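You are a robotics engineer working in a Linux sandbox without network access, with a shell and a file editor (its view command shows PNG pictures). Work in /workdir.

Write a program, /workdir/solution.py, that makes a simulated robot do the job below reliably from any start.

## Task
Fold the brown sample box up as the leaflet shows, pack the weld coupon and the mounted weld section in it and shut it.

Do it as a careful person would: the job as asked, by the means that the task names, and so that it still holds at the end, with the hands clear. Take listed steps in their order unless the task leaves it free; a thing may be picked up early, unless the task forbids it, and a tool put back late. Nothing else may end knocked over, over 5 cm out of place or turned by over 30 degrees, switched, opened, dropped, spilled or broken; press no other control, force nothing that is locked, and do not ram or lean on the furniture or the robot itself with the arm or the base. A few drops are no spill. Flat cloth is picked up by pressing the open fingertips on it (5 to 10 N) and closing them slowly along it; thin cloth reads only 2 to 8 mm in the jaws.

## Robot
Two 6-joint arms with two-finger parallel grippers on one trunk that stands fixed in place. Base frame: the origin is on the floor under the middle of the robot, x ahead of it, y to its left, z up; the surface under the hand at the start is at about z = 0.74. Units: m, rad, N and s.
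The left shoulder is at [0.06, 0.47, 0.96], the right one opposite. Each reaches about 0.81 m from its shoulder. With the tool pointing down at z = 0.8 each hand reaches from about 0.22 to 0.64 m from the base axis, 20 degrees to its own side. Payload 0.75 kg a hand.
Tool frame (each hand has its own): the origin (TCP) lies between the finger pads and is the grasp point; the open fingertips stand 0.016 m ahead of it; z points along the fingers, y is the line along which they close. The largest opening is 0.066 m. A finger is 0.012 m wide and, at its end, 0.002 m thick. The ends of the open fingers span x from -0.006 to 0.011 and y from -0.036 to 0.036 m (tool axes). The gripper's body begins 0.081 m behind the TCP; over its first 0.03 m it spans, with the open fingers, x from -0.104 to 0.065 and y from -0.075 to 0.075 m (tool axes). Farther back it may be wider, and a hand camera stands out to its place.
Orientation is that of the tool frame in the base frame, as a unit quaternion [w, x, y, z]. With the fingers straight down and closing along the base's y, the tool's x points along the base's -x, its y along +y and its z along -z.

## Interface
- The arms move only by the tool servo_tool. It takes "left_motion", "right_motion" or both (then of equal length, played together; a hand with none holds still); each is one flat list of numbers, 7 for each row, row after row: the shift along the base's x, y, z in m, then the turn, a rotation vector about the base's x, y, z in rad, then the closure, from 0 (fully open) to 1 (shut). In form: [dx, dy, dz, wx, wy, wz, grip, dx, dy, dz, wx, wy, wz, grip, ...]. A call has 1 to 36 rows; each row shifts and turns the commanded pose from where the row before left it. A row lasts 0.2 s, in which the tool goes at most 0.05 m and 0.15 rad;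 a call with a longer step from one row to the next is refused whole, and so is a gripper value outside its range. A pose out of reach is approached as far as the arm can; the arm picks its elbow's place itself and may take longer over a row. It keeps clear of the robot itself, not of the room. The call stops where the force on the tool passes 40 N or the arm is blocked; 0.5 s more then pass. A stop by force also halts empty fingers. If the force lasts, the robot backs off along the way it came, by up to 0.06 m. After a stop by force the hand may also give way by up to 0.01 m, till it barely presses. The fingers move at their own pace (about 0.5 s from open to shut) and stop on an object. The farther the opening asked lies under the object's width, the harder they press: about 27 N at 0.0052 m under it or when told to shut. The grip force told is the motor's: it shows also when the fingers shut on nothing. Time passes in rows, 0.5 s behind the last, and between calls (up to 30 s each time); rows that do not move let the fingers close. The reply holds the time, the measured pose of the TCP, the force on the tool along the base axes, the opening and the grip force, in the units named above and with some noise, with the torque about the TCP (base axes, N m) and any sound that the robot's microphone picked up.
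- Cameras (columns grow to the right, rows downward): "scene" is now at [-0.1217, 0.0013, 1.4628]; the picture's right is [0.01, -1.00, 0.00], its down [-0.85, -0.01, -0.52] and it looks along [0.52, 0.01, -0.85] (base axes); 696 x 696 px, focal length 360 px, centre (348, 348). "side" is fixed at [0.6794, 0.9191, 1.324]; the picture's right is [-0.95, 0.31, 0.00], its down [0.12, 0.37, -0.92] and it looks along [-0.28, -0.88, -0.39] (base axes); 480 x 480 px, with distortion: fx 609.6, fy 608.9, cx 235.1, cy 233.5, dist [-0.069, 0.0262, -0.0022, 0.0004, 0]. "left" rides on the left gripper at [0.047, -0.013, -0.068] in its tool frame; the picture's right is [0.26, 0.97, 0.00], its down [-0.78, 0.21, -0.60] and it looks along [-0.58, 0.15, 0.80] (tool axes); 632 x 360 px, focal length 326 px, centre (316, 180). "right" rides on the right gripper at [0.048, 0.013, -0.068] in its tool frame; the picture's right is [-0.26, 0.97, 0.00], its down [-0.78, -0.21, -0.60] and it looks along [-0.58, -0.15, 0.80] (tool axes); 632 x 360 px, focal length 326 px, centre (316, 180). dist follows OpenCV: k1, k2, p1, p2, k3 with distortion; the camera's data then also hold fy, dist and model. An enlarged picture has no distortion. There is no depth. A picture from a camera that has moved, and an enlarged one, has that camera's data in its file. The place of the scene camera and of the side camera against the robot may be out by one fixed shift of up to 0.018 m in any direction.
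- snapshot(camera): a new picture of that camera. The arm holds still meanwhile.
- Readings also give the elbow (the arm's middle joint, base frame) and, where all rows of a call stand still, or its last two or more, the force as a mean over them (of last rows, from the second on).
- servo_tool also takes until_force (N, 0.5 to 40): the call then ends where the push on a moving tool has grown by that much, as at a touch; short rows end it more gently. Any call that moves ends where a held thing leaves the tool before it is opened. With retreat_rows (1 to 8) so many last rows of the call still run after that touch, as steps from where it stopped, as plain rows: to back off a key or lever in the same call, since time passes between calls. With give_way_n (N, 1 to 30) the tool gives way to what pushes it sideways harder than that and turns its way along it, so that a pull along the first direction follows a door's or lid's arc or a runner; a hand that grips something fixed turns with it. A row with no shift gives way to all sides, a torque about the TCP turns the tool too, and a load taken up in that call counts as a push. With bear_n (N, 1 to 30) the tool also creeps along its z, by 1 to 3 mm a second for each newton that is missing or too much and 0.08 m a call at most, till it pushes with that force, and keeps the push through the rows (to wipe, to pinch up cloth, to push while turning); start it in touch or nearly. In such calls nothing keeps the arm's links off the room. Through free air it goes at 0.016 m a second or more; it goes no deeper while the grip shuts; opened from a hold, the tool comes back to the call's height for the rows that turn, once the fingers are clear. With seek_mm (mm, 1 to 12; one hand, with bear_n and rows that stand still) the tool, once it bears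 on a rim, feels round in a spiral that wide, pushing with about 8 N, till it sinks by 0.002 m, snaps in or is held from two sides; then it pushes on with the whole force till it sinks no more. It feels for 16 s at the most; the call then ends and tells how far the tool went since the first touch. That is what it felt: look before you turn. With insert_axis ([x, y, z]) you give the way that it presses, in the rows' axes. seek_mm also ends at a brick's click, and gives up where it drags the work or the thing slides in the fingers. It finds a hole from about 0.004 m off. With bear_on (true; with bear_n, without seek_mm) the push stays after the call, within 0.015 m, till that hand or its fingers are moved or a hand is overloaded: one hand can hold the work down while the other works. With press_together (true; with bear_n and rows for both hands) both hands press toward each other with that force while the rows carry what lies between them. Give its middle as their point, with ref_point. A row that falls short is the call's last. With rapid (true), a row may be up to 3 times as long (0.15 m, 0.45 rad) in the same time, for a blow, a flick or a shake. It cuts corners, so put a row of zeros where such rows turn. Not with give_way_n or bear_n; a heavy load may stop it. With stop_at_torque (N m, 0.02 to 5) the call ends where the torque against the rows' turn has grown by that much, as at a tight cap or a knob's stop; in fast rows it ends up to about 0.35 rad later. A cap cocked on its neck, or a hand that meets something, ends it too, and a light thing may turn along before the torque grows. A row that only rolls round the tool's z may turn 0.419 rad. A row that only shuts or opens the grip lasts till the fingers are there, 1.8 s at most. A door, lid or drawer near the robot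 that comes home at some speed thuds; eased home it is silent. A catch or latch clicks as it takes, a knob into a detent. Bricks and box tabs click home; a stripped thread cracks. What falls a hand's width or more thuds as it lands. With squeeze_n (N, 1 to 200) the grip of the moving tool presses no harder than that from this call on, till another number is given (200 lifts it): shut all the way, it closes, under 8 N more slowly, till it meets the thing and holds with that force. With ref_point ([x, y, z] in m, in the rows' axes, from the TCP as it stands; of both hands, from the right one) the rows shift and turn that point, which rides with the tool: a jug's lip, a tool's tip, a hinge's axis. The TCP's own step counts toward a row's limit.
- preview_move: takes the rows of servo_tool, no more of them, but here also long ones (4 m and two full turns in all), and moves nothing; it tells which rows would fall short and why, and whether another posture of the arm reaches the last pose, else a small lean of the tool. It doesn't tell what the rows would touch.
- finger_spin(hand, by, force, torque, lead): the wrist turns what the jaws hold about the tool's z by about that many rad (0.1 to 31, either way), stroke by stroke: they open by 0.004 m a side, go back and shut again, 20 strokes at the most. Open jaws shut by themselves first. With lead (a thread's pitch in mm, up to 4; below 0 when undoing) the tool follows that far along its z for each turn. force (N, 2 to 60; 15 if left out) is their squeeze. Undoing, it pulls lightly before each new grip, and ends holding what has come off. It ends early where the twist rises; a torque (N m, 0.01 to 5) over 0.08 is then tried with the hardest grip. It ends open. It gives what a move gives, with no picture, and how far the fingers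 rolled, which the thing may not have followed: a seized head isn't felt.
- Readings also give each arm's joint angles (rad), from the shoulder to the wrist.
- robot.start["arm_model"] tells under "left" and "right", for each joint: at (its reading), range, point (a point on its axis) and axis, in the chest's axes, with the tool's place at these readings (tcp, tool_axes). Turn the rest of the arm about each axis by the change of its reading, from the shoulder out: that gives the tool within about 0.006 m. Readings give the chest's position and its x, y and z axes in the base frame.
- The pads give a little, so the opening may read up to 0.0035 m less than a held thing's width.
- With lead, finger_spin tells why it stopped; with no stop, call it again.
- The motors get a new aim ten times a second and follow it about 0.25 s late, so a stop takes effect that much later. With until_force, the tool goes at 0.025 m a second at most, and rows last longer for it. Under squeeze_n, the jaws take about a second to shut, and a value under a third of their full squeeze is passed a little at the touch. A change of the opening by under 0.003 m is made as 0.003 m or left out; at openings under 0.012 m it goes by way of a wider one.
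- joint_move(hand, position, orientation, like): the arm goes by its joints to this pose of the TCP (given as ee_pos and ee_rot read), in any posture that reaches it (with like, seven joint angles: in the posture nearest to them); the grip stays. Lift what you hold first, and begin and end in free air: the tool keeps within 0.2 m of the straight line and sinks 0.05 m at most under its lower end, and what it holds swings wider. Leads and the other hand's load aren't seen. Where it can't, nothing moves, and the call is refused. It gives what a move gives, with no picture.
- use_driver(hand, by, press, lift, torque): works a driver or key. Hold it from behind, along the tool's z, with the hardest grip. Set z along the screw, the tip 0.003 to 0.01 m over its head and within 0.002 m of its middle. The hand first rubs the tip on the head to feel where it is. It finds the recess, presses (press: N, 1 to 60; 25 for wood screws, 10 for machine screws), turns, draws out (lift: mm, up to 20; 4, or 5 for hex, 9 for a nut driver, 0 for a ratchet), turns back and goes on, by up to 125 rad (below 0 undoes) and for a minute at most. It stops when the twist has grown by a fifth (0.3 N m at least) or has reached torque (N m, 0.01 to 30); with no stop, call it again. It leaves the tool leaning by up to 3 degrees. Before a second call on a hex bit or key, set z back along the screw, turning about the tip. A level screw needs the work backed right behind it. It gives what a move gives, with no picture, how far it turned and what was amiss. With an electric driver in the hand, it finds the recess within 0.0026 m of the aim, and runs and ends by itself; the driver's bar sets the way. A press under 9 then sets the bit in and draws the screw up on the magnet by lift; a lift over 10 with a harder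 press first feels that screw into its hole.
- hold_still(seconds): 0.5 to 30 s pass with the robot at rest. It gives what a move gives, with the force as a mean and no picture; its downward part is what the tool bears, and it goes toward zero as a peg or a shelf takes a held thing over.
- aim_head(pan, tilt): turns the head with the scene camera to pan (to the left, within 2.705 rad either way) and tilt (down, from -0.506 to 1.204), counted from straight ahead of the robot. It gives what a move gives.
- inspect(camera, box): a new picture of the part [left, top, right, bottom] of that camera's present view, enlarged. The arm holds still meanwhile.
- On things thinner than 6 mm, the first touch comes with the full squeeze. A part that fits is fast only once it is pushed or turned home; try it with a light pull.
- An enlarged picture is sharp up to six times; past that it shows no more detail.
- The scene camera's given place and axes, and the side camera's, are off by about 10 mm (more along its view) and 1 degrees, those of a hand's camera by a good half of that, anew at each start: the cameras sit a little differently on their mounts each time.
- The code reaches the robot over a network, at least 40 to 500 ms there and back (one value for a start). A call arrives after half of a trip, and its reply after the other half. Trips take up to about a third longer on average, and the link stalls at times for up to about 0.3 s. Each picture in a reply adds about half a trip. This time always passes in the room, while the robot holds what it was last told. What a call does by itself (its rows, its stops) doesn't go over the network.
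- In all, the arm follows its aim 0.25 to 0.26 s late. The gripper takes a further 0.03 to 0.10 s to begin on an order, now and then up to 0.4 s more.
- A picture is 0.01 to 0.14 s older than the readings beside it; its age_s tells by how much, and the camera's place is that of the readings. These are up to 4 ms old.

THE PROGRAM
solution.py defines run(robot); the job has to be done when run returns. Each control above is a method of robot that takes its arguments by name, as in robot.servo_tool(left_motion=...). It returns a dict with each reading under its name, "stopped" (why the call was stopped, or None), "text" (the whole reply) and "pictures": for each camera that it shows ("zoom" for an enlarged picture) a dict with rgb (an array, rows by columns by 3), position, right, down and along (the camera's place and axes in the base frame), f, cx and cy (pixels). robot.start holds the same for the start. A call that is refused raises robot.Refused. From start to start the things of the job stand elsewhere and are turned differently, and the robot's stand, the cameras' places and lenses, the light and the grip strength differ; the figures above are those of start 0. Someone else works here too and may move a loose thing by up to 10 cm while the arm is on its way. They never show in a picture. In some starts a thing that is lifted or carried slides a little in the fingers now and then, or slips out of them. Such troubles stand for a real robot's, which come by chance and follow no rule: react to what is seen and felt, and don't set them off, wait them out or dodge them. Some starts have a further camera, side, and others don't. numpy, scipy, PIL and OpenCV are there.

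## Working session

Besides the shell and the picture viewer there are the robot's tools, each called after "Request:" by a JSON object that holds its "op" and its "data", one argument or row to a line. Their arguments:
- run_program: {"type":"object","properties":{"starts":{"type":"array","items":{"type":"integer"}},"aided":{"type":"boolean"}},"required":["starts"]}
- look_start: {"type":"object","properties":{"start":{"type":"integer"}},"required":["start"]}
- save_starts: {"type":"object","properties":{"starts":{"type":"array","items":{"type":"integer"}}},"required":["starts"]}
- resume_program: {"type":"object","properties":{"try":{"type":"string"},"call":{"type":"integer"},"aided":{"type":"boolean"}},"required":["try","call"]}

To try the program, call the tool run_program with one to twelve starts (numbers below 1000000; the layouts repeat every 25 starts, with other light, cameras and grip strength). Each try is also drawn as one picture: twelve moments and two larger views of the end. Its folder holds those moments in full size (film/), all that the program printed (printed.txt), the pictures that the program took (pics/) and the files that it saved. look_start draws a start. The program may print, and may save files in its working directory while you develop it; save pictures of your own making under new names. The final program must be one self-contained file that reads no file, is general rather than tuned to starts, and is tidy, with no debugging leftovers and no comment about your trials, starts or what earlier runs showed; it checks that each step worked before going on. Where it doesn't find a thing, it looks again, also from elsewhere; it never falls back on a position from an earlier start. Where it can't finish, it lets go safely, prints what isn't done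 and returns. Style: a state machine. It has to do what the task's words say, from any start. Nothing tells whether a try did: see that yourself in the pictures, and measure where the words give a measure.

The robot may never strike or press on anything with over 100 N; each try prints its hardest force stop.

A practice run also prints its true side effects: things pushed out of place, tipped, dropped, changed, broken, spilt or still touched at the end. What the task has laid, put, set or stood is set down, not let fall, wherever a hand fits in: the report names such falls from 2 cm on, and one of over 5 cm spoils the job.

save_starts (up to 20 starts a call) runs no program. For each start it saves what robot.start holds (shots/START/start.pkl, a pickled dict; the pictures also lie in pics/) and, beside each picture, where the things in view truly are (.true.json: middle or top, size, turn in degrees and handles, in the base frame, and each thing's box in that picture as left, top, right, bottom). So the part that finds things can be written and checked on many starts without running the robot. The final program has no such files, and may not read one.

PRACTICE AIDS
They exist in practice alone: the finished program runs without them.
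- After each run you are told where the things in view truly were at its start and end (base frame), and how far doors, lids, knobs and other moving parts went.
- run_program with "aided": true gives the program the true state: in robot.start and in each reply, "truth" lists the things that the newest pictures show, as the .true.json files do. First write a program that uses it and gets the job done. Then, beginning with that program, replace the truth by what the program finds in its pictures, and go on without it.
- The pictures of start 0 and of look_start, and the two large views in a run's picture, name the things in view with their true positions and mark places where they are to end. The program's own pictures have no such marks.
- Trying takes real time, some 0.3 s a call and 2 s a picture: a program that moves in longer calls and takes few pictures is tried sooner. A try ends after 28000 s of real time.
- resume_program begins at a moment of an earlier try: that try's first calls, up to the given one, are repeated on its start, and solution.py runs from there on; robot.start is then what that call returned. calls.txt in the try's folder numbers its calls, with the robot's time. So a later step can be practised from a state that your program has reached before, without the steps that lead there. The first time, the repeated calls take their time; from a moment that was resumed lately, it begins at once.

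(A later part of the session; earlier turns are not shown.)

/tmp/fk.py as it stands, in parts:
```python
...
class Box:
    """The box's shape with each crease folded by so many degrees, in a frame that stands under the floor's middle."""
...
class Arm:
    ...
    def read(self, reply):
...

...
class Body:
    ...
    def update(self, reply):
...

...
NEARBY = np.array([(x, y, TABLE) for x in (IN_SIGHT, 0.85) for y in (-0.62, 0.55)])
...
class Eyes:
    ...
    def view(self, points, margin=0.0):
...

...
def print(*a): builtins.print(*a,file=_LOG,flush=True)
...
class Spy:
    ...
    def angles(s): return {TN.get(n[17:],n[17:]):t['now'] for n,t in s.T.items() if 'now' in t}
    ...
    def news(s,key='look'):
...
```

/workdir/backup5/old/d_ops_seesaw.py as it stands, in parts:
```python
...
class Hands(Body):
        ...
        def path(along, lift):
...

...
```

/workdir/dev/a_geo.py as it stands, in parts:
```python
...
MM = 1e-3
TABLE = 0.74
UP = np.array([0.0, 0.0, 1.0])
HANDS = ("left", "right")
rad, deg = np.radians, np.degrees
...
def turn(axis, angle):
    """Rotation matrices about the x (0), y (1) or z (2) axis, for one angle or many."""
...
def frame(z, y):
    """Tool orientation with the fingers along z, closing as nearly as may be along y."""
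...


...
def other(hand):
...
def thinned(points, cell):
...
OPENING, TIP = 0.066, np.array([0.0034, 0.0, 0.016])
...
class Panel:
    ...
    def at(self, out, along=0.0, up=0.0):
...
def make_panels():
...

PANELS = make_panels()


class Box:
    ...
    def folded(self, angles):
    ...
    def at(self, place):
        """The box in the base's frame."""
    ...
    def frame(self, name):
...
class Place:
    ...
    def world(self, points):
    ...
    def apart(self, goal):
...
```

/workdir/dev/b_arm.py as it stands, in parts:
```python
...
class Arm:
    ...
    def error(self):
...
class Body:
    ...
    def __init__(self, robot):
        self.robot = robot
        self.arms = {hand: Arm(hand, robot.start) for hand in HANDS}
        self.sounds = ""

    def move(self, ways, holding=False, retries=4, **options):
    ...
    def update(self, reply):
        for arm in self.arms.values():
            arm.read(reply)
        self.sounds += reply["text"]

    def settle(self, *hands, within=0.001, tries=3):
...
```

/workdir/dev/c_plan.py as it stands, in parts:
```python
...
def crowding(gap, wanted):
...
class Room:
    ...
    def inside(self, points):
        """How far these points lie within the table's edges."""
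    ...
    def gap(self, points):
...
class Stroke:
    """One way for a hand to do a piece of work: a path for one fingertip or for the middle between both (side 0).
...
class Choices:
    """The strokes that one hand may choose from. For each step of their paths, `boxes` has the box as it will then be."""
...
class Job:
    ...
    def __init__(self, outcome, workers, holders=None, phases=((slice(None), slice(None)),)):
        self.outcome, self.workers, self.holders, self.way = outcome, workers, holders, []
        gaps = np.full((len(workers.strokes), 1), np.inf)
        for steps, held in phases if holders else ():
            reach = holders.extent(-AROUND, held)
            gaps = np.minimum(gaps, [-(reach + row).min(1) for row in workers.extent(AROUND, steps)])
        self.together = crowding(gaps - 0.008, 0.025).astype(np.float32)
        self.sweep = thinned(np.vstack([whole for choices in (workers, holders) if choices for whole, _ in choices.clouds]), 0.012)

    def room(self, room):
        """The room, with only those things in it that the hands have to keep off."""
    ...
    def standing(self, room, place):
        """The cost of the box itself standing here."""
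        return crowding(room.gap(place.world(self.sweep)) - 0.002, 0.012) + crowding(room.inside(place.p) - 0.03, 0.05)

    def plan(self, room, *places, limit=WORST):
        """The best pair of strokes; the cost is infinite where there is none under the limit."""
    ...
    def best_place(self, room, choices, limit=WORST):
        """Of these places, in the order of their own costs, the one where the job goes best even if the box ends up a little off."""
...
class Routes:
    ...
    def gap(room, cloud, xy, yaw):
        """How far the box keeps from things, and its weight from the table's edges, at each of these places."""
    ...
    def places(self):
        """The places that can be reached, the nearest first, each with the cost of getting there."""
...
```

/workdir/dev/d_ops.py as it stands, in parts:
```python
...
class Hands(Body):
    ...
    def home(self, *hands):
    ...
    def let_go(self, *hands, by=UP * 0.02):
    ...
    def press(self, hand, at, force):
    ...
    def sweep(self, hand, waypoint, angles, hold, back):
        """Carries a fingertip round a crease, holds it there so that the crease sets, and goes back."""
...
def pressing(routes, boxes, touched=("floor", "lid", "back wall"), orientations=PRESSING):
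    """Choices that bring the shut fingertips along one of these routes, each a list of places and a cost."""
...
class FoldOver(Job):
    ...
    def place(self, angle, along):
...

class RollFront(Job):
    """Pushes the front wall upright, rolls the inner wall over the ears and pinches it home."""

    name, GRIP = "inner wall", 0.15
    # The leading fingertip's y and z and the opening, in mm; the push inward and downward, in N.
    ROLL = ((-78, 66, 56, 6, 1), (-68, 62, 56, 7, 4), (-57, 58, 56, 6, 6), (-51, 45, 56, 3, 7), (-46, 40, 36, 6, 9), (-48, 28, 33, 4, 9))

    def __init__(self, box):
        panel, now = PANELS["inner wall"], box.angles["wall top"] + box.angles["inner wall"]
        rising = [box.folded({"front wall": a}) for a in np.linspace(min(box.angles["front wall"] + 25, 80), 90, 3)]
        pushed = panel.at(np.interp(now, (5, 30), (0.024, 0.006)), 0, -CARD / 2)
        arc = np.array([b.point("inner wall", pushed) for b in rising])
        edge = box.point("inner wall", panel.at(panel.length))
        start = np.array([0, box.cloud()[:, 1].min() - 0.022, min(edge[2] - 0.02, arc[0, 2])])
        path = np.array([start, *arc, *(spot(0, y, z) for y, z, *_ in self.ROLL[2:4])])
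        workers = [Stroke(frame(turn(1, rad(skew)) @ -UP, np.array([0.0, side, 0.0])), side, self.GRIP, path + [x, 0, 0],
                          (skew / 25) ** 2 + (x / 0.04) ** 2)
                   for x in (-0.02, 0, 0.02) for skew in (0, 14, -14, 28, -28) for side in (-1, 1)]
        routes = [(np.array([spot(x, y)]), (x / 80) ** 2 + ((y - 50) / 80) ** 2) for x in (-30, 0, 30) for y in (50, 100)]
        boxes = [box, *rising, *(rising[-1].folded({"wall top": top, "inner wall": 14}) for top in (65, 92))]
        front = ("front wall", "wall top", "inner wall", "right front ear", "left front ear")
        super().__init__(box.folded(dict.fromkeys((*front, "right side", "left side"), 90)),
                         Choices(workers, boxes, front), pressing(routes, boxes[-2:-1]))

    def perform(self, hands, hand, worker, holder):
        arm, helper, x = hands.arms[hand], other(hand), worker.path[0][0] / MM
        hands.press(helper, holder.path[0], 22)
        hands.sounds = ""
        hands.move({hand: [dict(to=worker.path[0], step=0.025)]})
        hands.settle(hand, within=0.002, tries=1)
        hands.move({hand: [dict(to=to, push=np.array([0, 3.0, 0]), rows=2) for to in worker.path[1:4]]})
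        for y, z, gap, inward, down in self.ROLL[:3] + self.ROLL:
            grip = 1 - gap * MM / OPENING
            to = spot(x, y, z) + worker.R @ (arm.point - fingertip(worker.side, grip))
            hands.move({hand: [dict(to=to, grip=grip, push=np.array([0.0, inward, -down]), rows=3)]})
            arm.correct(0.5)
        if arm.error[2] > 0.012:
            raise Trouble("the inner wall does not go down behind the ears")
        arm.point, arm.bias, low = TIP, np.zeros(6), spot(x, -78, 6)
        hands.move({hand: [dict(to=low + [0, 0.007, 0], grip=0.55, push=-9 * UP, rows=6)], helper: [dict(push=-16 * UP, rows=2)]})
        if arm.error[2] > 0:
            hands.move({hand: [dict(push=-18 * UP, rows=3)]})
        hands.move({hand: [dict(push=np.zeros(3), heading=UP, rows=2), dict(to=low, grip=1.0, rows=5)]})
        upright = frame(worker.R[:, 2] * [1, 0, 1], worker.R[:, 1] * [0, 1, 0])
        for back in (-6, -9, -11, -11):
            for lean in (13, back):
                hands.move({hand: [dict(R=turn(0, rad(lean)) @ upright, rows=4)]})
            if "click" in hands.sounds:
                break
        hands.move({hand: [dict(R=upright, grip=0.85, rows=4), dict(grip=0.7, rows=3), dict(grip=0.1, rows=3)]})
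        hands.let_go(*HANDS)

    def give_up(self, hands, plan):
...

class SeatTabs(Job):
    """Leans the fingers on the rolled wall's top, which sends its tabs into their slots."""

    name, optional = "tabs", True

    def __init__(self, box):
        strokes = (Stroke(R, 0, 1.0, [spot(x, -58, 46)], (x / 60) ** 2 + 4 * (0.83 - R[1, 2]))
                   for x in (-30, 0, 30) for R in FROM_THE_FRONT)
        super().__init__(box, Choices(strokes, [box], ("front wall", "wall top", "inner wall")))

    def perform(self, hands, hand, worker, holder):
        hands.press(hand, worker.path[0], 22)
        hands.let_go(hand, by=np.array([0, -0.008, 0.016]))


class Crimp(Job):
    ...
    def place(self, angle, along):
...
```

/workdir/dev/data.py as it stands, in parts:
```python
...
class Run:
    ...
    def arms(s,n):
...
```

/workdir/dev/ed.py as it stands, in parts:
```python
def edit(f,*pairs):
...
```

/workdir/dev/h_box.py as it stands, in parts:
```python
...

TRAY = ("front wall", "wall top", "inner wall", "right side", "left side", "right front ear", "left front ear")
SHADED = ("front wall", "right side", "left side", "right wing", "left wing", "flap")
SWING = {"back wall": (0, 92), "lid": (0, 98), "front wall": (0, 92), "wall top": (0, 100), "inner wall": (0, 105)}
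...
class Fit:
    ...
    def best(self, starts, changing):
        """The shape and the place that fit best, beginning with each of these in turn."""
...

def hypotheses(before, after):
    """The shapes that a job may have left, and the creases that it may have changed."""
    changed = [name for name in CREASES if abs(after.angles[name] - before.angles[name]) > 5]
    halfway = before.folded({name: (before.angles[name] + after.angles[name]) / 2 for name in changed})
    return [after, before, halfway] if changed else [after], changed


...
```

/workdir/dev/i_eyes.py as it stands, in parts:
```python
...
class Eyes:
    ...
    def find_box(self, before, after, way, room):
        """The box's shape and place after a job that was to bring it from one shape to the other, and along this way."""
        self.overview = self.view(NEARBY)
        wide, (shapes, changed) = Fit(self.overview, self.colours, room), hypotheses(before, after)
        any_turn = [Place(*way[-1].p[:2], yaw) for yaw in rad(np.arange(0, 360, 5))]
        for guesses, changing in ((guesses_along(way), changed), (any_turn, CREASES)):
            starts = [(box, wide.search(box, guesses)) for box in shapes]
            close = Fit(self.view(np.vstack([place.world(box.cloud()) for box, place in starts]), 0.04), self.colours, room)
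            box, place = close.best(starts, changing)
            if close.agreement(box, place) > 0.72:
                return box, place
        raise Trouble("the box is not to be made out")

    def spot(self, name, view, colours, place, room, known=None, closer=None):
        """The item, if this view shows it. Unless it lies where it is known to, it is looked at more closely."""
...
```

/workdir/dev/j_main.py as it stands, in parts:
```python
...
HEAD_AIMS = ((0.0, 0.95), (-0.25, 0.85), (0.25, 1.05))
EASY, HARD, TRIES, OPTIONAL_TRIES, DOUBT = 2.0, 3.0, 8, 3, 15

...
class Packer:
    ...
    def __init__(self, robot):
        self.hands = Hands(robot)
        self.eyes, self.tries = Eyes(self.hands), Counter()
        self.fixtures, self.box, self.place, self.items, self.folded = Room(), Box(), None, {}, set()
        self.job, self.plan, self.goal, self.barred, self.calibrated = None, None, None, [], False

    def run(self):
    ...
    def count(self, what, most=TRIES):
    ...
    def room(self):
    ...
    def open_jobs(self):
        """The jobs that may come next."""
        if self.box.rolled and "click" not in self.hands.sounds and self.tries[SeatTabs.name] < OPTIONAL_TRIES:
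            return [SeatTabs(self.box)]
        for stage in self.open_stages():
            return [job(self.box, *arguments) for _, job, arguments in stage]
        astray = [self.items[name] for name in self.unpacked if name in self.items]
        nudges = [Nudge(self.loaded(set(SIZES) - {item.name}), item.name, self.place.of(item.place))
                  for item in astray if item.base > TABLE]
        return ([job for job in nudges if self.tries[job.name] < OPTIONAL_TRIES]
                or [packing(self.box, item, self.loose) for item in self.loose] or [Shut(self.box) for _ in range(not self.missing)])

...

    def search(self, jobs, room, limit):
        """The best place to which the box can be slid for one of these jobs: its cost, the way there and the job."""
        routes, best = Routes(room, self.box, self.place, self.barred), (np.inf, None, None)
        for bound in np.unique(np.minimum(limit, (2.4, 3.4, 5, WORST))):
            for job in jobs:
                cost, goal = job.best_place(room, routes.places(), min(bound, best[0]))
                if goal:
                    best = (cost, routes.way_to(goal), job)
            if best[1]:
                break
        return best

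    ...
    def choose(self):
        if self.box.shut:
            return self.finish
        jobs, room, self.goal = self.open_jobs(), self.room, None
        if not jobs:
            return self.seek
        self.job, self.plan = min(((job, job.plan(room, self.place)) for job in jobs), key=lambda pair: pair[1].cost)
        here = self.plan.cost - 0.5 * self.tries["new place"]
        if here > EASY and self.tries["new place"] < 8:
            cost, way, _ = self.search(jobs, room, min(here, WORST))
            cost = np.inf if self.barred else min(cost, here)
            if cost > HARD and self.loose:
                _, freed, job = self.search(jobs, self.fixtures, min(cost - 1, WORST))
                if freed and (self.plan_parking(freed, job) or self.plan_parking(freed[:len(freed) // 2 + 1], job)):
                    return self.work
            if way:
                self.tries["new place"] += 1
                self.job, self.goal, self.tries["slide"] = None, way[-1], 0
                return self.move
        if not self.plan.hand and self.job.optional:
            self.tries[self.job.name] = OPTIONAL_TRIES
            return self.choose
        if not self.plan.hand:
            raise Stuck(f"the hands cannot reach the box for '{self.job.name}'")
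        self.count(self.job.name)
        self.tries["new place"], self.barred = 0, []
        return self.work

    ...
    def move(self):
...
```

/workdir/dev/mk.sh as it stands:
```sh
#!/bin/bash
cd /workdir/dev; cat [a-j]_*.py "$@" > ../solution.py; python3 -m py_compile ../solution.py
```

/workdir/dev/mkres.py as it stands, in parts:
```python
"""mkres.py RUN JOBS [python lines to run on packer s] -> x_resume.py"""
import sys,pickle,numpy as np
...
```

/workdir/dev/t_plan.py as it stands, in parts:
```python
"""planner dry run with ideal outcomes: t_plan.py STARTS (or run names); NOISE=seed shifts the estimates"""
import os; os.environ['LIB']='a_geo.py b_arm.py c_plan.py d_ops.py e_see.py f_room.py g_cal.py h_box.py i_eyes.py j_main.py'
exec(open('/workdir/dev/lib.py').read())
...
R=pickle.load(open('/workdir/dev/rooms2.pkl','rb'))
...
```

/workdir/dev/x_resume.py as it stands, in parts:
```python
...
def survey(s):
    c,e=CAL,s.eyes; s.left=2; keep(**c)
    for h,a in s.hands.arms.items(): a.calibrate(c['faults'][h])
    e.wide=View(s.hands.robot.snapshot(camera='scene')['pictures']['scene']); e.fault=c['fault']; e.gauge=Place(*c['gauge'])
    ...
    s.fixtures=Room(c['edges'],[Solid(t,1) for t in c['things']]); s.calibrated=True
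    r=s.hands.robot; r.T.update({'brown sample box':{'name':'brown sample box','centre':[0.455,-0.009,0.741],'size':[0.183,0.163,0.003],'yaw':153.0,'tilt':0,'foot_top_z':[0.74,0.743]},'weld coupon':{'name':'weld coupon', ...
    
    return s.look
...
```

```bash
cd /workdir/dev; mkdir -p ../backup8; cp [a-j]_*.py ../backup8/; python3 - <<'E'
from ed import *
edit('d_ops.py',
('''        arm.point, arm.bias, low = TIP, np.zeros(6), spot(x, -78, 6)
        hands.move({hand: [dict(to=low + [0, 0.007, 0], grip=0.55, push=-9 * UP, rows=6)], helper: [dict(push=-16 * UP, rows=2)]})
        if arm.error[2] > 0:
            hands.move({hand: [dict(push=-18 * UP, rows=3)]})
        hands.move({hand: [dict(push=np.zeros(3), heading=UP, rows=2), dict(to=low, grip=1.0, rows=5)]})
        upright = frame(worker.R[:, 2] * [1, 0, 1], worker.R[:, 1] * [0, 1, 0])
        for back in (-6, -9, -11, -11):
            for lean in (13, back):
                hands.move({hand: [dict(R=turn(0, rad(lean)) @ upright, rows=4)]})
            if "click" in hands.sounds:
                break
        hands.move({hand: [dict(R=upright, grip=0.85, rows=4), dict(grip=0.7, rows=3), dict(grip=0.1, rows=3)]})
        hands.let_go(*HANDS)
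''','''        arm.point, arm.bias = TIP, np.zeros(6)
        rock_home(hands, hand, worker.R, spot(x, -78, 6))
'''),
('''class RollFront(Job):
''','''def rock_home(hands, hand, upright, foot):
    """Pinches the rolled wall at its foot and rocks it, which works the inner wall down till its tabs click into their slots."""
    hands.move({hand: [dict(to=foot + [0, 0.007, 0], grip=0.55, push=-9 * UP, rows=6)], other(hand): [dict(push=-16 * UP, rows=2)]})
    if hands.arms[hand].error[2] > 0:
        hands.move({hand: [dict(push=-18 * UP, rows=3)]})
    hands.move({hand: [dict(push=np.zeros(3), heading=UP, rows=2), dict(to=foot, grip=1.0, rows=5)]})
    for back in (-6, -9, -11, -11, -13, -13, -15, -15):
        for lean in (13, back):
            hands.move({hand: [dict(R=turn(0, rad(lean)) @ upright, rows=4)]})
        if hands.heard_click:
            break
    hands.move({hand: [dict(R=upright, grip=0.85, rows=4), dict(grip=0.7, rows=3), dict(grip=0.1, rows=3)]})
    hands.let_go(*HANDS)


def behind_the_front(box):
    """Choices for holding the box down while its front wall is worked on."""
    rows = (50, 100) if box.angles["back wall"] < 5 else (50,)
    return pressing([(np.array([spot(x, y)]), (x / 80) ** 2 + ((y - 50) / 80) ** 2) for x in (-30, 0, 30) for y in rows], [box])


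class RollFront(Job):
'''),
('''        routes = [(np.array([spot(x, y)]), (x / 80) ** 2 + ((y - 50) / 80) ** 2) for x in (-30, 0, 30) for y in (50, 100)]
        boxes = [box, *rising''','''        boxes = [box, *rising'''),
('''Choices(workers, boxes, front), pressing(routes, boxes[-2:-1]))''','''Choices(workers, boxes, front), behind_the_front(boxes[-2]))'''),
('''        arm, helper, x = hands.arms[hand], other(hand), worker.path[0][0] / MM
        hands.press(helper, holder.path[0], 22)
        hands.sounds = ""
''','''        arm, x = hands.arms[hand], worker.path[0][0] / MM
        hands.press(other(hand), holder.path[0], 22)
        hands.heard_click = False
'''),
('''class SeatTabs(Job):
    """Leans the fingers on the rolled wall's top, which sends its tabs into their slots."""
''','''class RockTabs(Job):
    """Takes hold of a rolled wall whose tabs have not clicked, and rocks it home."""

    name, optional = "tabs", True

    def __init__(self, box):
        strokes = (Stroke(frame(turn(1, rad(skew)) @ -UP, np.array([0.0, side, 0.0])), 0, 0.4, [spot(x, -78, 8)],
                          (skew / 25) ** 2 + (x / 40) ** 2) for x in (-20, 0, 20) for skew in (0, 14, -14, 28, -28) for side in (-1, 1))
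        super().__init__(box, Choices(strokes, [box], ("floor", *TRAY)), behind_the_front(box))

    def perform(self, hands, hand, worker, holder):
        hands.press(other(hand), holder.path[0], 22)
        hands.move({hand: [dict(to=worker.path[0] + UP * 0.025, step=0.025)]})
        rock_home(hands, hand, worker.R, worker.path[0] - UP * 0.002)


class PressTabs(Job):
    """Leans the fingers on the rolled wall's top, which sends its tabs into their slots."""
'''))
edit('b_arm.py',('''        self.sounds = ""
''','''        self.heard_click = False
'''),('''        self.sounds += reply["text"]
''','''        self.heard_click |= "click" in reply["text"]
'''))
edit('h_box.py',('''TRAY = ("front wall", "wall top", "inner wall", "right side", "left side", "right front ear", "left front ear")
''','''SPRUNG = {"front wall": 48, "wall top": 56, "inner wall": 64}
'''),
('''def hypotheses(before, after):
    """The shapes that a job may have left, and the creases that it may have changed."""
''','''def hypotheses(before, after, latched):
    """The shapes that a job may have left, and the creases that it may have changed. Until it is latched, the roll may spring open."""
'''),
('''    return [after, before, halfway] if changed else [after], changed
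''','''    return [after] + [before, halfway] * bool(changed) + [after.folded(SPRUNG)] * (after.rolled and not latched), changed
'''))
edit('a_geo.py',('''PANELS = make_panels()
''','''PANELS = make_panels()
TRAY = ("front wall", "wall top", "inner wall", "right side", "left side", "right front ear", "left front ear")
'''))
edit('i_eyes.py',('hypotheses(before, after)','hypotheses(before, after, self.hands.heard_click)'))
edit('c_plan.py',('''        self.sweep = thinned(np.vstack([whole for choices in (workers, holders) if choices for whole, _ in choices.clouds]), 0.012)
''','''        self.sweep = thinned(np.vstack([whole for choices in (workers, holders) if choices for whole, _ in choices.clouds]), 0.012)
        self.footprint = thinned(self.sweep[self.sweep[:, 2] < TABLE + 0.055] * [1, 1, 0] + UP * (TABLE + 0.005), 0.012)
'''),
('''        """The cost of the box itself standing here."""
        return crowding(room.gap(place.world(self.sweep)) - 0.002, 0.012) + crowding(room.inside(place.p) - 0.03, 0.05)
''','''        """The cost of the box itself standing here. Nothing is to lie under the low lid, which would lift the back wall."""
        return (crowding(room.gap(place.world(self.sweep)) - 0.002, 0.012) + crowding(room.inside(place.p) - 0.03, 0.05)
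                + 3.5 * (room.gap(place.world(self.footprint)) < 0))
'''))
edit('j_main.py',
('''        if self.box.rolled and "click" not in self.hands.sounds and self.tries[SeatTabs.name] < OPTIONAL_TRIES:
            return [SeatTabs(self.box)]
''','''        if self.box.rolled and not self.hands.heard_click and self.tries["tabs"] < OPTIONAL_TRIES:
            return [(PressTabs, RockTabs)[self.tries["tabs"] % 2](self.box)]
'''),
('''        self.job, self.plan, self.goal, self.barred, self.calibrated = None, None, None, [], False
''','''        self.job, self.plan, self.goal, self.barred, self.attempts, self.calibrated = None, None, None, [], [], False
'''),
('''    def search(self, jobs, room, limit):
''','''    def spent(self, job, place, within):
        """Whether this job has been tried about here so often that another place promises more."""
        return sum(name == job.name and at.apart(place) < within for name, at in self.attempts) >= 3

    def search(self, jobs, room, limit):
'''),
('''                cost, goal = job.best_place(room, routes.places(), min(bound, best[0]))
''','''                fresh = (choice for choice in routes.places() if not self.spent(job, choice[0], 0.1))
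                cost, goal = job.best_place(room, fresh, min(bound, best[0]))
'''),
('''        here = self.plan.cost - 0.5 * self.tries["new place"]
''','''        here = self.plan.cost - 0.5 * self.tries["new place"] + 5 * self.spent(self.job, self.place, 0.06)
'''),
('''        self.count(self.job.name)
        self.tries["new place"]''','''        self.count(self.job.name)
        self.attempts.append((self.job.name, self.place))
        self.tries["new place"]'''),
('EASY, HARD, TRIES, OPTIONAL_TRIES, DOUBT = 2.0, 3.0, 8, 3, 15','EASY, HARD, TRIES, OPTIONAL_TRIES, DOUBT = 2.0, 3.0, 8, 4, 15'))
E
grep -n "sounds\|SeatTabs" *.py | grep -v "^e[0-9]\|^exp" | head; cat x_fake.py x_truth.py | head -70; cat t_plan.py | head -60
```

```text
t_plan.py:18:        s.place=G.then(Place(*b['centre'][:2],rad(b['yaw']))); s.items={k:Item(k,G.then(Place(*T[k]['centre'][:2],rad(T[k]['yaw'])))) for k in SIZES}; s.folded=set(); s.barred=[]; s.eyes=s.hands=s; s.sounds=''; s.job=s.goal=None; s.out=[]
t_plan.py:33:        s.sounds+='click'*(j.name=='tabs'); s.box=j.outcome; return s.look

def _fcal(s,room):
    first,x=s.sight_blank(); s.hands.work_at(Place(*x[:3]),Box(),room)
    for h in HANDS:
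        for q in viewpoints(h,Place(*x[:3]),room): s.hands.travel({h:(q,0.0)}); print('  vp',h,_ints(deg(q)),_ints(forward(h,q)[0]*1000))
        s.hands.home(h)
    return s.robot.place()
Eyes.calibrate=_fcal
_w2=Packer.work
def _fwork(s):
    j=s.job; p=s.plan; n=_w2(s); r=s.hands.robot; T=r.r.s['truth']; inv={v:k for k,v in TN.items()}
    T[:]=[t for t in T if 'now' not in t]+[{'name':'brown sample box '+inv.get(k,k),'now':a,'pivot':[9,9,9]} for k,a in j.outcome.angles.items()]
    for t in T:
        if t['name']=='brown sample box': t['centre'][:2]=j.way[-1].p[:2]; t['yaw']=deg(j.way[-1].yaw)
        if t['name']==j.name: G=j.moved(s.place,p)[0].place; t['centre'][:2]=G.p[:2]; t['yaw']=deg(G.yaw)
        elif t['name'] in s.items and s.items[t['name']].base>TABLE: P=j.way[-1].then(j.way[0].of(s.items[t['name']].place)); t['centre'][:2]=P.p[:2]; t['yaw']=deg(P.yaw)
    return n
Packer.work=_fwork
Eyes.bare_table=lambda s,p: p
Arm.holds_item=property(lambda a: a.grip>0.9)
Eyes.hand_view=lambda s,h: (0,0)
align=lambda *a: np.zeros(3)

def find_box(s,before,after,way,room):
    r=s.robot; s.view(np.vstack([way[-1].world(b.cloud()) for b in (before,after)]),0.05); n=r.n; s.view(NEARBY)
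    keep('box',n=n,before=before.angles,after=after.angles,way=[tup(p) for p in way],T=dict(r.T))
    print('  look',r.n,r.news())
    return Box({k:np.float64(v) for k,v in {**after.angles,**r.angles()}.items()}),s.gauge.then(r.place())
def find_items(s,box,place,room,known):
    r=s.robot; out={}
    for n in SIZES:
        t=r.T[n]; P=s.gauge.then(Place(*t['centre'][:2],rad(t['yaw']))); out[n]=Item(n,P,TABLE+CARD*bool(abs(place.local(P.p)).max()<0.08))
        if n not in known or known[n].place.apart(P)>0.004: s.view(out[n].corners,0.05); keep('item',n=r.n,name=n,T=dict(r.T))
        if n not in known or known[n].place.apart(P)>0.004: print('  item',n,pl(P),t['tilt'],pl(known[n].place) if n in known else '')
    return out
def sees_change(s,box,place,loose,room):
    r=s.robot; s.view(NEARBY); keep('hover',n=r.n,angles=box.angles,place=tup(place),T=dict(r.T))
    moved=s.gauge.then(r.place()).apart(place)>0.005 or any(np.linalg.norm(s.gauge.world(np.array(r.T[i.name]['centre']))[:2]-i.place.p[:2])>0.005 for i in loose)
    if moved: print('  MOVED',r.n)
    return moved
Eyes.find_box,Eyes.find_items,Eyes.sees_change=find_box,find_items,sees_change
"""planner dry run with ideal outcomes: t_plan.py STARTS (or run names); NOISE=seed shifts the estimates"""
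import os; os.environ['LIB']='a_geo.py b_arm.py c_plan.py d_ops.py e_see.py f_room.py g_cal.py h_box.py i_eyes.py j_main.py'
exec(open('/workdir/dev/lib.py').read())
import time
R=pickle.load(open('/workdir/dev/rooms2.pkl','rb'))
SH={'right ':'R','left ':'L','front ':'f','back ':'b','inner wall':'roll','mounted weld section':'sec','weld coupon':'cou','side':'s','ear':'e','wing':'w','wall':'w'}
def short(n):
    for a,b in SH.items(): n=n.replace(a,b)
    return n
class Sim(Packer):
    def __init__(s,n):
        c=None
        if not n.isdigit(): c=pickle.load(open(f'/workdir/runs/{n}/state.pkl','rb')); n=n.split('start')[1]
        n=int(n); E,L,T=R[n%25]; s.tries=Counter(); s.box=Box(); b=T['brown sample box']; seed=int(os.environ.get('NOISE',0)); s.rng=np.random.default_rng(n+100*seed)
        G=Place(*s.rng.normal(0,0.005,2)*(seed>0)); L=Place(*(np.array(L)+s.rng.normal(0,[0.004,0.004,0.015])*(seed>0)))
        s.fixtures=Room(E,[Solid(G.then(L).world(LEAFLET),1)])
        if c: G=Place(*c['gauge']); s.fixtures=Room(c['edges'],[Solid(t,1) for t in c['things']])
        s.place=G.then(Place(*b['centre'][:2],rad(b['yaw']))); s.items={k:Item(k,G.then(Place(*T[k]['centre'][:2],rad(T[k]['yaw'])))) for k in SIZES}; s.folded=set(); s.barred=[]; s.eyes=s.hands=s; s.sounds=''; s.job=s.goal=None; s.out=[]
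    def bare_table(s,spots): return spots[s.fixtures.inside(spots)>0.05]
    def look(s):
        s.job=None; s.box=Box({k:np.float64(v) for k,v in s.box.angles.items()}); s.box=s.loaded(SIZES)
        return s.move if s.goal and s.place.apart(s.goal)>0.03 else s.choose
    def work(s):
        j,p=s.job,s.plan
        if j.way:
            new=j.way[-1].then(Place(*s.rng.normal(0,0.003,2),s.rng.normal(0,0.02)))
            for k,i in s.items.items():
                if i.base>TABLE: s.items[k]=Item(k,new.then(s.place.of(i.place)),i.base)
            s.place=new; s.out.append(f"{type(j).__name__[0]}{p.cost:.0f}({new.p[0]*100:.0f},{new.p[1]*100:.0f},{deg(new.yaw)%360:.0f})")
        else:
            s.items.update({i.name:i for i in j.moved(s.place,p)})
            s.out.append(('PARK-' if getattr(j,'base',0)==TABLE else '')+f"{short(j.name)}:{p.cost:.1f}")
        s.sounds+='click'*(j.name=='tabs'); s.box=j.outcome; return s.look
    def finish(s): return None
    def run(s):
        st=s.choose; s.t0=time.process_time()
        try:
            while st:
                st=st()
                if len(s.out)>60 or time.process_time()-s.t0>240: raise Stuck('endless')
        except Stuck as e: s.out.append('STUCK '+str(e))
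if __name__=='__main__':
  for n in sys.argv[1:]:
    t=time.process_time(); s=Sim(n); s.run(); print(n,f'{time.process_time()-t:.0f}s',' '.join(s.out),flush=True)
```

```bash
cd /workdir/dev; nproc; sed -i "s/s.sounds=''/s.heard_click=False; s.attempts=[]/; s/s.sounds+='click'\*(j.name=='tabs')/s.heard_click|=j.name in ('tabs','inner wall')/" t_plan.py
cat > mkres2.py <<'E'
"""mkres2.py CALRUN JOBS 'angles dict' [python] -> x_resume.py (calibration from another run of the same start)"""
import sys,subprocess
run,jobs,angles=sys.argv[1:4]
subprocess.run(['python3','mkres.py',run,'100',jobs,*(sys.argv[4:] or ['pass'])])
s=open('x_resume.py').read()
i=s.index("r.T.update("); j=s.index("; s.place=e.gauge",i)
s=s[:i]+"e.fault=c['fault']; e.view(NEARBY)"+s[j:]
s=s.replace("s.box=Box(r.angles())",f"s.box=Box({{**{angles},**r.angles()}}); print('start',r.news())")
open('x_resume.py','w').write(s)
E
python3 mkres2.py 068_start211 3 "dict.fromkeys(TRAY,90.0)"; tail -8 x_resume.py | cut -c1-260
cat [a-j]_*.py dbg.py x_truth.py x_fake.py > /tmp/fk.py; (DIR=/tmp/fk5 SOL=/tmp/fk.py OMP_NUM_THREADS=1 timeout 500 python3 fake.py 5 > /tmp/fk5.log 2>&1; tail -3 /tmp/fk5.log; grep -E "^  do|^[a-z]" /tmp/fk5/out.txt | cut -c1-110 | tail -28)
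```

```text
2
    for h,a in s.hands.arms.items(): a.calibrate(c['faults'][h])
    e.wide=View(s.hands.robot.snapshot(camera='scene')['pictures']['scene']); e.fault=c['fault']; e.gauge=Place(*c['gauge'])
    e.colours=Colours.__new__(Colours); vars(e.colours).update(c['colours'])
    s.fixtures=Room(c['edges'],[Solid(t,1) for t in c['things']]); s.calibrated=True
    r=s.hands.robot; e.fault=c['fault']; e.view(NEARBY); s.place=e.gauge.then(r.place()); s.box=Box({**dict.fromkeys(TRAY,90.0),**r.angles()}); print('start',r.news())
    pass
    return s.look
Packer.survey=survey
  do 125 t=0 cpu=15 FoldOver left side 1.3 (374,-27,214)  l dir30 tilt50 q[-28 58 66 -56 68 -134] | r dir-90 t
  do 166 t=0 cpu=15 FoldEar left front ear 1.1 (374,-27,214)  l dir-84 tilt10 q[-46 46 74 1 70 21] | r dir180 
  do 186 t=0 cpu=17 Carry move the box 0.0 (374,-27,214) ->(494,-27,154) r dir0 tilt3 q[54 35 93 1 54 -71] |
  do 199 t=0 cpu=17 FoldEar right front ear 0.8 (494,-27,154)  l dir-96 tilt10 q[-45 48 68 10 66 -126] | r dir
  do 220 t=0 cpu=18 FoldOver front wall 1.5 (494,-27,154)  l dir120 tilt42 q[-22 56 65 -51 50 28] | r dir-90 t
  do 259 t=0 cpu=19 RollFront inner wall 0.8 (494,-27,154)  l dir180 tilt14 q[-32 48 64 2 54 -7] | r dir-60 ti
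  do 305 t=0 cpu=19 PressTabs tabs 0.4 (494,-27,154)  l dir120 tilt56 q[-31 54 73 -77 44 -113] |
  do 324 t=0 cpu=20 RockTabs tabs 0.8 (494,-27,154)  l dir180 tilt14 q[-44 59 52 5 56 -21] | r dir-60 tilt30 q
  do 359 t=0 cpu=20 PressTabs tabs 0.4 (494,-27,154)  l dir120 tilt56 q[-31 54 73 -77 44 -113] |
  do 378 t=0 cpu=21 Carry move the box 0.0 (494,-27,154) ->(434,-27,184) r dir180 tilt0 q[53 54 56 0 70 -11] |
  do 391 t=0 cpu=22 RockTabs tabs 0.3 (434,-27,184)  l dir0 tilt0 q[-49 55 58 0 67 127] | r dir-90 tilt30 q[36
  do 429 t=0 cpu=26 Carry move the box 0.0 (434,-27,184) ->(414,-57,174) l dir180 tilt0 q[-59 51 63 0 67 27] |
  do 442 t=0 cpu=27 FoldEar left back ear 0.5 (414,-57,174)  r dir102 tilt10 q[37 51 62 -9 72 -56] | l dir120 
  do 465 t=0 cpu=36 Carry move the box 0.0 (414,-57,174) ->(394,3,214) l dir90 tilt0 q[-54 52 60 0 68 -48] |
  do 478 t=0 cpu=37 FoldEar right back ear 2.2 (394,3,214)  r dir78 tilt20 q[53 41 86 -19 66 130] | l dir30 ti
  do 499 t=0 cpu=44 Carry move the box 0.0 (394,3,214) ->(474,63,154) l dir180 tilt0 q[-64 50 63 0 66 -8] |
  do 512 t=0 cpu=44 CreaseBack back wall 1.8 (474,63,154)  l dir90 tilt40 q[-30 42 93 -51 55 120] | r dir-60 t
  do 537 t=0 cpu=46 FoldOver flap 0.7 (474,63,154)  r dir-75 tilt50 q[15 29 134 100 45 -58] | l dir150 tilt30 
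  do 573 t=0 cpu=47 FoldOver left wing 1.3 (474,63,154)  r dir-30 tilt50 q[16 57 66 47 81 123] | l dir150 tilt
  do 611 t=0 cpu=56 Carry move the box 0.3 (474,63,154) ->(534,-177,84) r dir-90 tilt15 q[59 57 51 2 57 -6] |
  do 624 t=0 cpu=57 FoldOver right wing 1.0 (534,-177,84)  l dir180 tilt50 q[-53 42 100 -95 32 37] | r dir90 t
  do 660 t=0 cpu=63 Carry move the box 0.0 (534,-177,84) ->(454,33,84) r dir0 tilt0 q[26 38 88 0 54 31] |
  do 673 t=0 cpu=64 Transfer weld coupon 0.0 (454,33,84)  l dir0 tilt0 q[-26 37 95 0 48 -18] |
  do 697 t=0 cpu=66 Carry move the box 0.0 (454,33,84) ->(454,63,114) l dir180 tilt0 q[-43 42 79 0 59 -37] |
  do 710 t=0 cpu=66 Transfer mounted weld section 0.2 (454,63,114)  l dir-7 tilt15 q[-49 34 103 7 57 19] |
  do 734 t=0 cpu=67 Carry move the box 0.0 (454,63,114) ->(454,63,164) l dir180 tilt0 q[-46 37 90 0 53 -71] |
  do 747 t=0 cpu=68 Shut shut 0.0 (454,63,164)  r dir-90 tilt30 q[24 14 129 55 28 -7] | l dir90 tilt56 q[-21 5
done: the box is folded, packed and shut
```

```bash
cd /workdir/dev; python3 - <<'E'
from ed import *
edit('j_main.py',('''        self.attempts.append((self.job.name, self.place))
''','''        self.attempts += [(self.job.name, self.place)] * (not self.job.optional)
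'''))
E
python3 mkres2.py 068_start211 2 "dict.fromkeys(TRAY,90.0)"; ./mk.sh dbg.py x_cmp.py x_resume.py; python3 -c "import runpy,os; os.chdir('/tmp'); runpy.run_path('/workdir/solution.py')" && echo ok
cat > /tmp/plans.sh <<'E'
cd /workdir/dev; OMP_NUM_THREADS=1 python3 t_plan.py 0 1 2 3 4 5 6 7 8 9 10 11 12 13 14 15 16 17 18 19 20 21 22 23 24 > /tmp/plans_new.txt 2>&1
E
nohup nice bash /tmp/plans.sh >/dev/null 2>&1 &
```

```text
ok
```

Request:
{"op": "resume_program", "data": {
  "try": "067_start211",
  "call": 376,
  "aided": true
}}

```text
start 211: the program ran to its end; ended at 805 s after 40 calls; force stops 0; side effects: none; picture: runs/069_start211/film.png
truly, at the start (base frame, m): brown sample box middle [0.435, 0.037, 0.741], turned 165.0 degrees; weld coupon middle [0.573, 0.251, 0.749], turned -176.0 degrees; brown sample box inside top [0.434, 0.035, 0.743], turned 165.0 degrees; mounted weld section middle [0.345, 0.286, 0.749], turned -17.0 degrees; brown sample box inner wall middle [0.476, 0.191, 0.741], turned to 0.0 degrees (shut 90.0, open 0.0); brown sample box right front ear middle [0.351, 0.17, 0.741], turned to -0.0 degrees (shut 90.0, open 0.0); brown sample box wall top middle [0.469, 0.165, 0.741], turned to -0.0 degrees (shut 90.0, open 0.0); brown sample box right back ear middle [0.296, -0.035, 0.741], turned to 0.0 degrees (shut 90.0, open 0.0); brown sample box right lid wing middle [0.279, -0.139, 0.741], turned to 0.0 degrees (shut 90.0, open 0.0); brown sample box front wall middle [0.462, 0.139, 0.741], turned to -0.0 degrees (shut 90.0, open 0.0); brown sample box back wall middle [0.408, -0.065, 0.741], turned to -0.0 degrees (shut 90.0, open 0.0); brown sample box right side middle [0.323, 0.066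, 0.741], turned to 0.0 degrees (shut 90.0, open 0.0); brown sample box lid middle [0.382, -0.163, 0.741], turned to 0.0 degrees (shut 90.0, open 0.0); brown sample box left front ear middle [0.574, 0.111, 0.741], turned to -0.0 degrees (shut 90.0, open 0.0); brown sample box lid flap middle [0.357, -0.255, 0.741], turned to 0.0 degrees (shut 90.0, open 0.0); brown sample box left back ear middle [0.519, -0.095, 0.741], turned to 0.0 degrees (shut 90.0, open 0.0)
truly, at the end (base frame, m): brown sample box middle [0.437, -0.074, 0.741], turned 34.0 degrees; weld coupon middle [0.628, 0.446, 0.749], turned -178.0 degrees; brown sample box inside top [0.436, -0.073, 0.743], turned 34.0 degrees; mounted weld section middle [0.538, 0.476, 0.749], turned -16.0 degrees; brown sample box lid flap middle [0.276, 0.167, 0.806], turned to 0.8 degrees (shut 90.0, open 0.0); brown sample box left front ear middle [0.429, -0.174, 0.765], turned to 89.6 degrees (shut 90.0, open 0.0); brown sample box right lid wing middle [0.412, 0.154, 0.771], turned to 0.0 degrees (shut 90.0, open 0.0); brown sample box left side middle [0.361, -0.125, 0.766], turned to 90.8 degrees (shut 90.0, open 0.0); brown sample box lid middle [0.326, 0.093, 0.77], turned to 21.7 degrees (shut 90.0, open 0.0); brown sample box wall top middle [0.48, -0.14, 0.79], turned to 79.7 degrees (shut 90.0, open 0.0); brown sample box front wall middle [0.482, -0.142, 0.766], turned to 89.5 degrees (shut 90.0, open 0.0); brown sample box inner wall middle [0.478, -0.136, 0.767], turned to 99.3 degrees (shut 90.0, open 0.0)
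truly, parts that move: brown sample box inner wall turns from 90 (shut) to 0 (open) degrees: 0 at the start, 0 to 109.6 on the way, 99.3 at the end; brown sample box right front ear turns from 90 (shut) to 0 (open) degrees: -0 at the start, -69.7 to 152.8 on the way, 89.6 at the end; brown sample box wall top turns from 90 (shut) to 0 (open) degrees: -0 at the start, -0 to 98.8 on the way, 79.7 at the end; brown sample box right back ear turns from 90 (shut) to 0 (open) degrees: 0 at the start, -69.7 to 0.2 on the way, -34.7 at the end; brown sample box right lid wing turns from 90 (shut) to 0 (open) degrees: 0 at the start, 0 to 0 on the way, 0 at the end; brown sample box front wall turns from 90 (shut) to 0 (open) degrees: -0 at the start, -0 to 90.6 on the way, 89.5 at the end; brown sample box back wall turns from 90 (shut) to 0 (open) degrees: -0 at the start, -2.5 to 1.7 on the way, -0 at the end; brown sample box right side turns from 90 (shut) to 0 (open) degrees: 0 at the start, 0 to 158.3 on the way, 90.3 at the end
```

```bash
cd /workdir/runs; cut -c1-200 069_start211/out.txt; wc -l /tmp/plans_new.txt; grep -c STUCK /tmp/plans_new.txt
```

```text
start Lfe=89.6 Ls=90.8 lid=20.9 wt=69.8 fw=89.7 iw=108.0 box=(438,-76,33.0,0)
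  look 4 (443,-74,34)  wt=90 iw=90 Rbe=-34 Lbe=-40 | err(-0,0,0.1) 
  item 6 mounted weld section (537,477,0)  err 4mm 0d tilt 0
  item 6 weld coupon (629,447,2)  err 3mm -0d tilt 0
  do 6 t=737 cpu=5 PressTabs tabs 0.2 (443,-74,34)  r dir90 tilt56 q[21 60 59 55 83 -121] |
7 travel r[0 -61 143] e[0 -3 -3] F[-9 2 0] Lfe=89.6 Ls=90.8 lid=20.9 wt=69.8 fw=89.7 iw=108.0 Rfe=89.6 Rs=90.3 Lbe=-40.6 Rbe=-34.8 box=(438,-76,33.0,0) 
9 touch r[0 -60 53] e[0 -2 -1] F[-8 1 2]  
10 settle r[2 -58 53] e[2 0 -1] F[0 0 1]  
11 touch r[3 -58 51] e[3 0 3] F[-8 0 7]  
12 touch r[3 -58 51] e[3 0 6] F[-5 -1 10]  
13 press r[3 -58 51] e[3 0 0] F[2 -2 27]  
14 press r[3 -58 51] e[3 0 0] F[2 -2 22] iw=107.1 
15 let_go r[4 -65 64] e[1 1 -3] F[3 0 -4] box=(438,-77,33.0,0) 
16 leave r[4 -66 115] e[1 0 -5] F[0 1 -3]  
17 travel r[-339 -192 271] e[1 -1 -3] F[4 -1 2]  
  look 19 (444,-74,34)   | err(-0,-0,0.1) 
  do 19 t=762 cpu=8 RockTabs tabs 0.4 (444,-74,34)  r dir0 tilt0 q[38 52 64 0 64 4] | l dir-90 tilt30 q[-55 49 77 -2 23 93] |
20 travel r[-4 -79 104] e[-4 -1 -4] F[-6 -1 1] w40 | l[-2 52 103] e[-2 2 -1] F[0 5 1]  
22 touch l[-1 54 10] e[-1 4 -2] F[0 5 2]  
23 settle l[-2 52 12] e[-2 2 0] F[0 5 2]  
24 touch l[0 49 8] e[0 -1 2] F[0 4 2]  
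25 touch l[1 49 6] e[1 -1 3] F[0 4 2]  
26 touch l[1 48 4] e[1 -2 4] F[-1 3 2]  
27 touch l[1 47 3] e[1 -3 7] F[1 7 6] box=(439,-78,33.0,0) 
28 press l[1 48 3] e[1 -2 0] F[-1 -7 18] box=(439,-77,33.0,0) 
29 press l[1 48 3] e[1 -2 0] F[0 -1 25]  
30 perform r[-1 -80 30] e[-1 -2 -3] F[0 0 2] w40  
31 rock_home r[-5 -77 2] e[-5 -6 -4] F[-14 -2 21] w31 | l[1 48 3] e[1 -2 -1] F[1 2 19]  
32 rock_home r[-1 -79 4] e[-1 -1 -2] F[4 1 0] w9 iw=109.6 
33 rock_home r[-1 -76 5] e[-1 2 -1] F[-7 1 5] w13 wt=68.3 iw=107.5 
34 rock_home r[0 -79 3] e[0 -1 -3] F[-9 -1 3] w9 wt=80.0 iw=100.5 heard: click, click
35 rock_home r[0 -78 4] e[0 0 -2] F[9 1 -2] w59 iw=99.3 
36 let_go l[-1 51 24] e[-2 3 1] F[0 -8 -4] | r[0 -78 20] e[0 -1 -4] F[2 2 -4] w59 box=(437,-74,34.0,0) 
37 leave r[1 -78 120] e[1 0 0] F[0 0 -3] w59 | l[0 52 120] e[-1 4 0] F[-1 0 -3]  
38 travel r[-339 -192 273] e[1 -2 -1] F[4 -1 1] w59 | l[127 511 274] e[0 1 0] F[2 -3 0]  
  look 40 (442,-71,34)   | err(-0,-0,-0.0) 
23 /tmp/plans_new.txt
0
```

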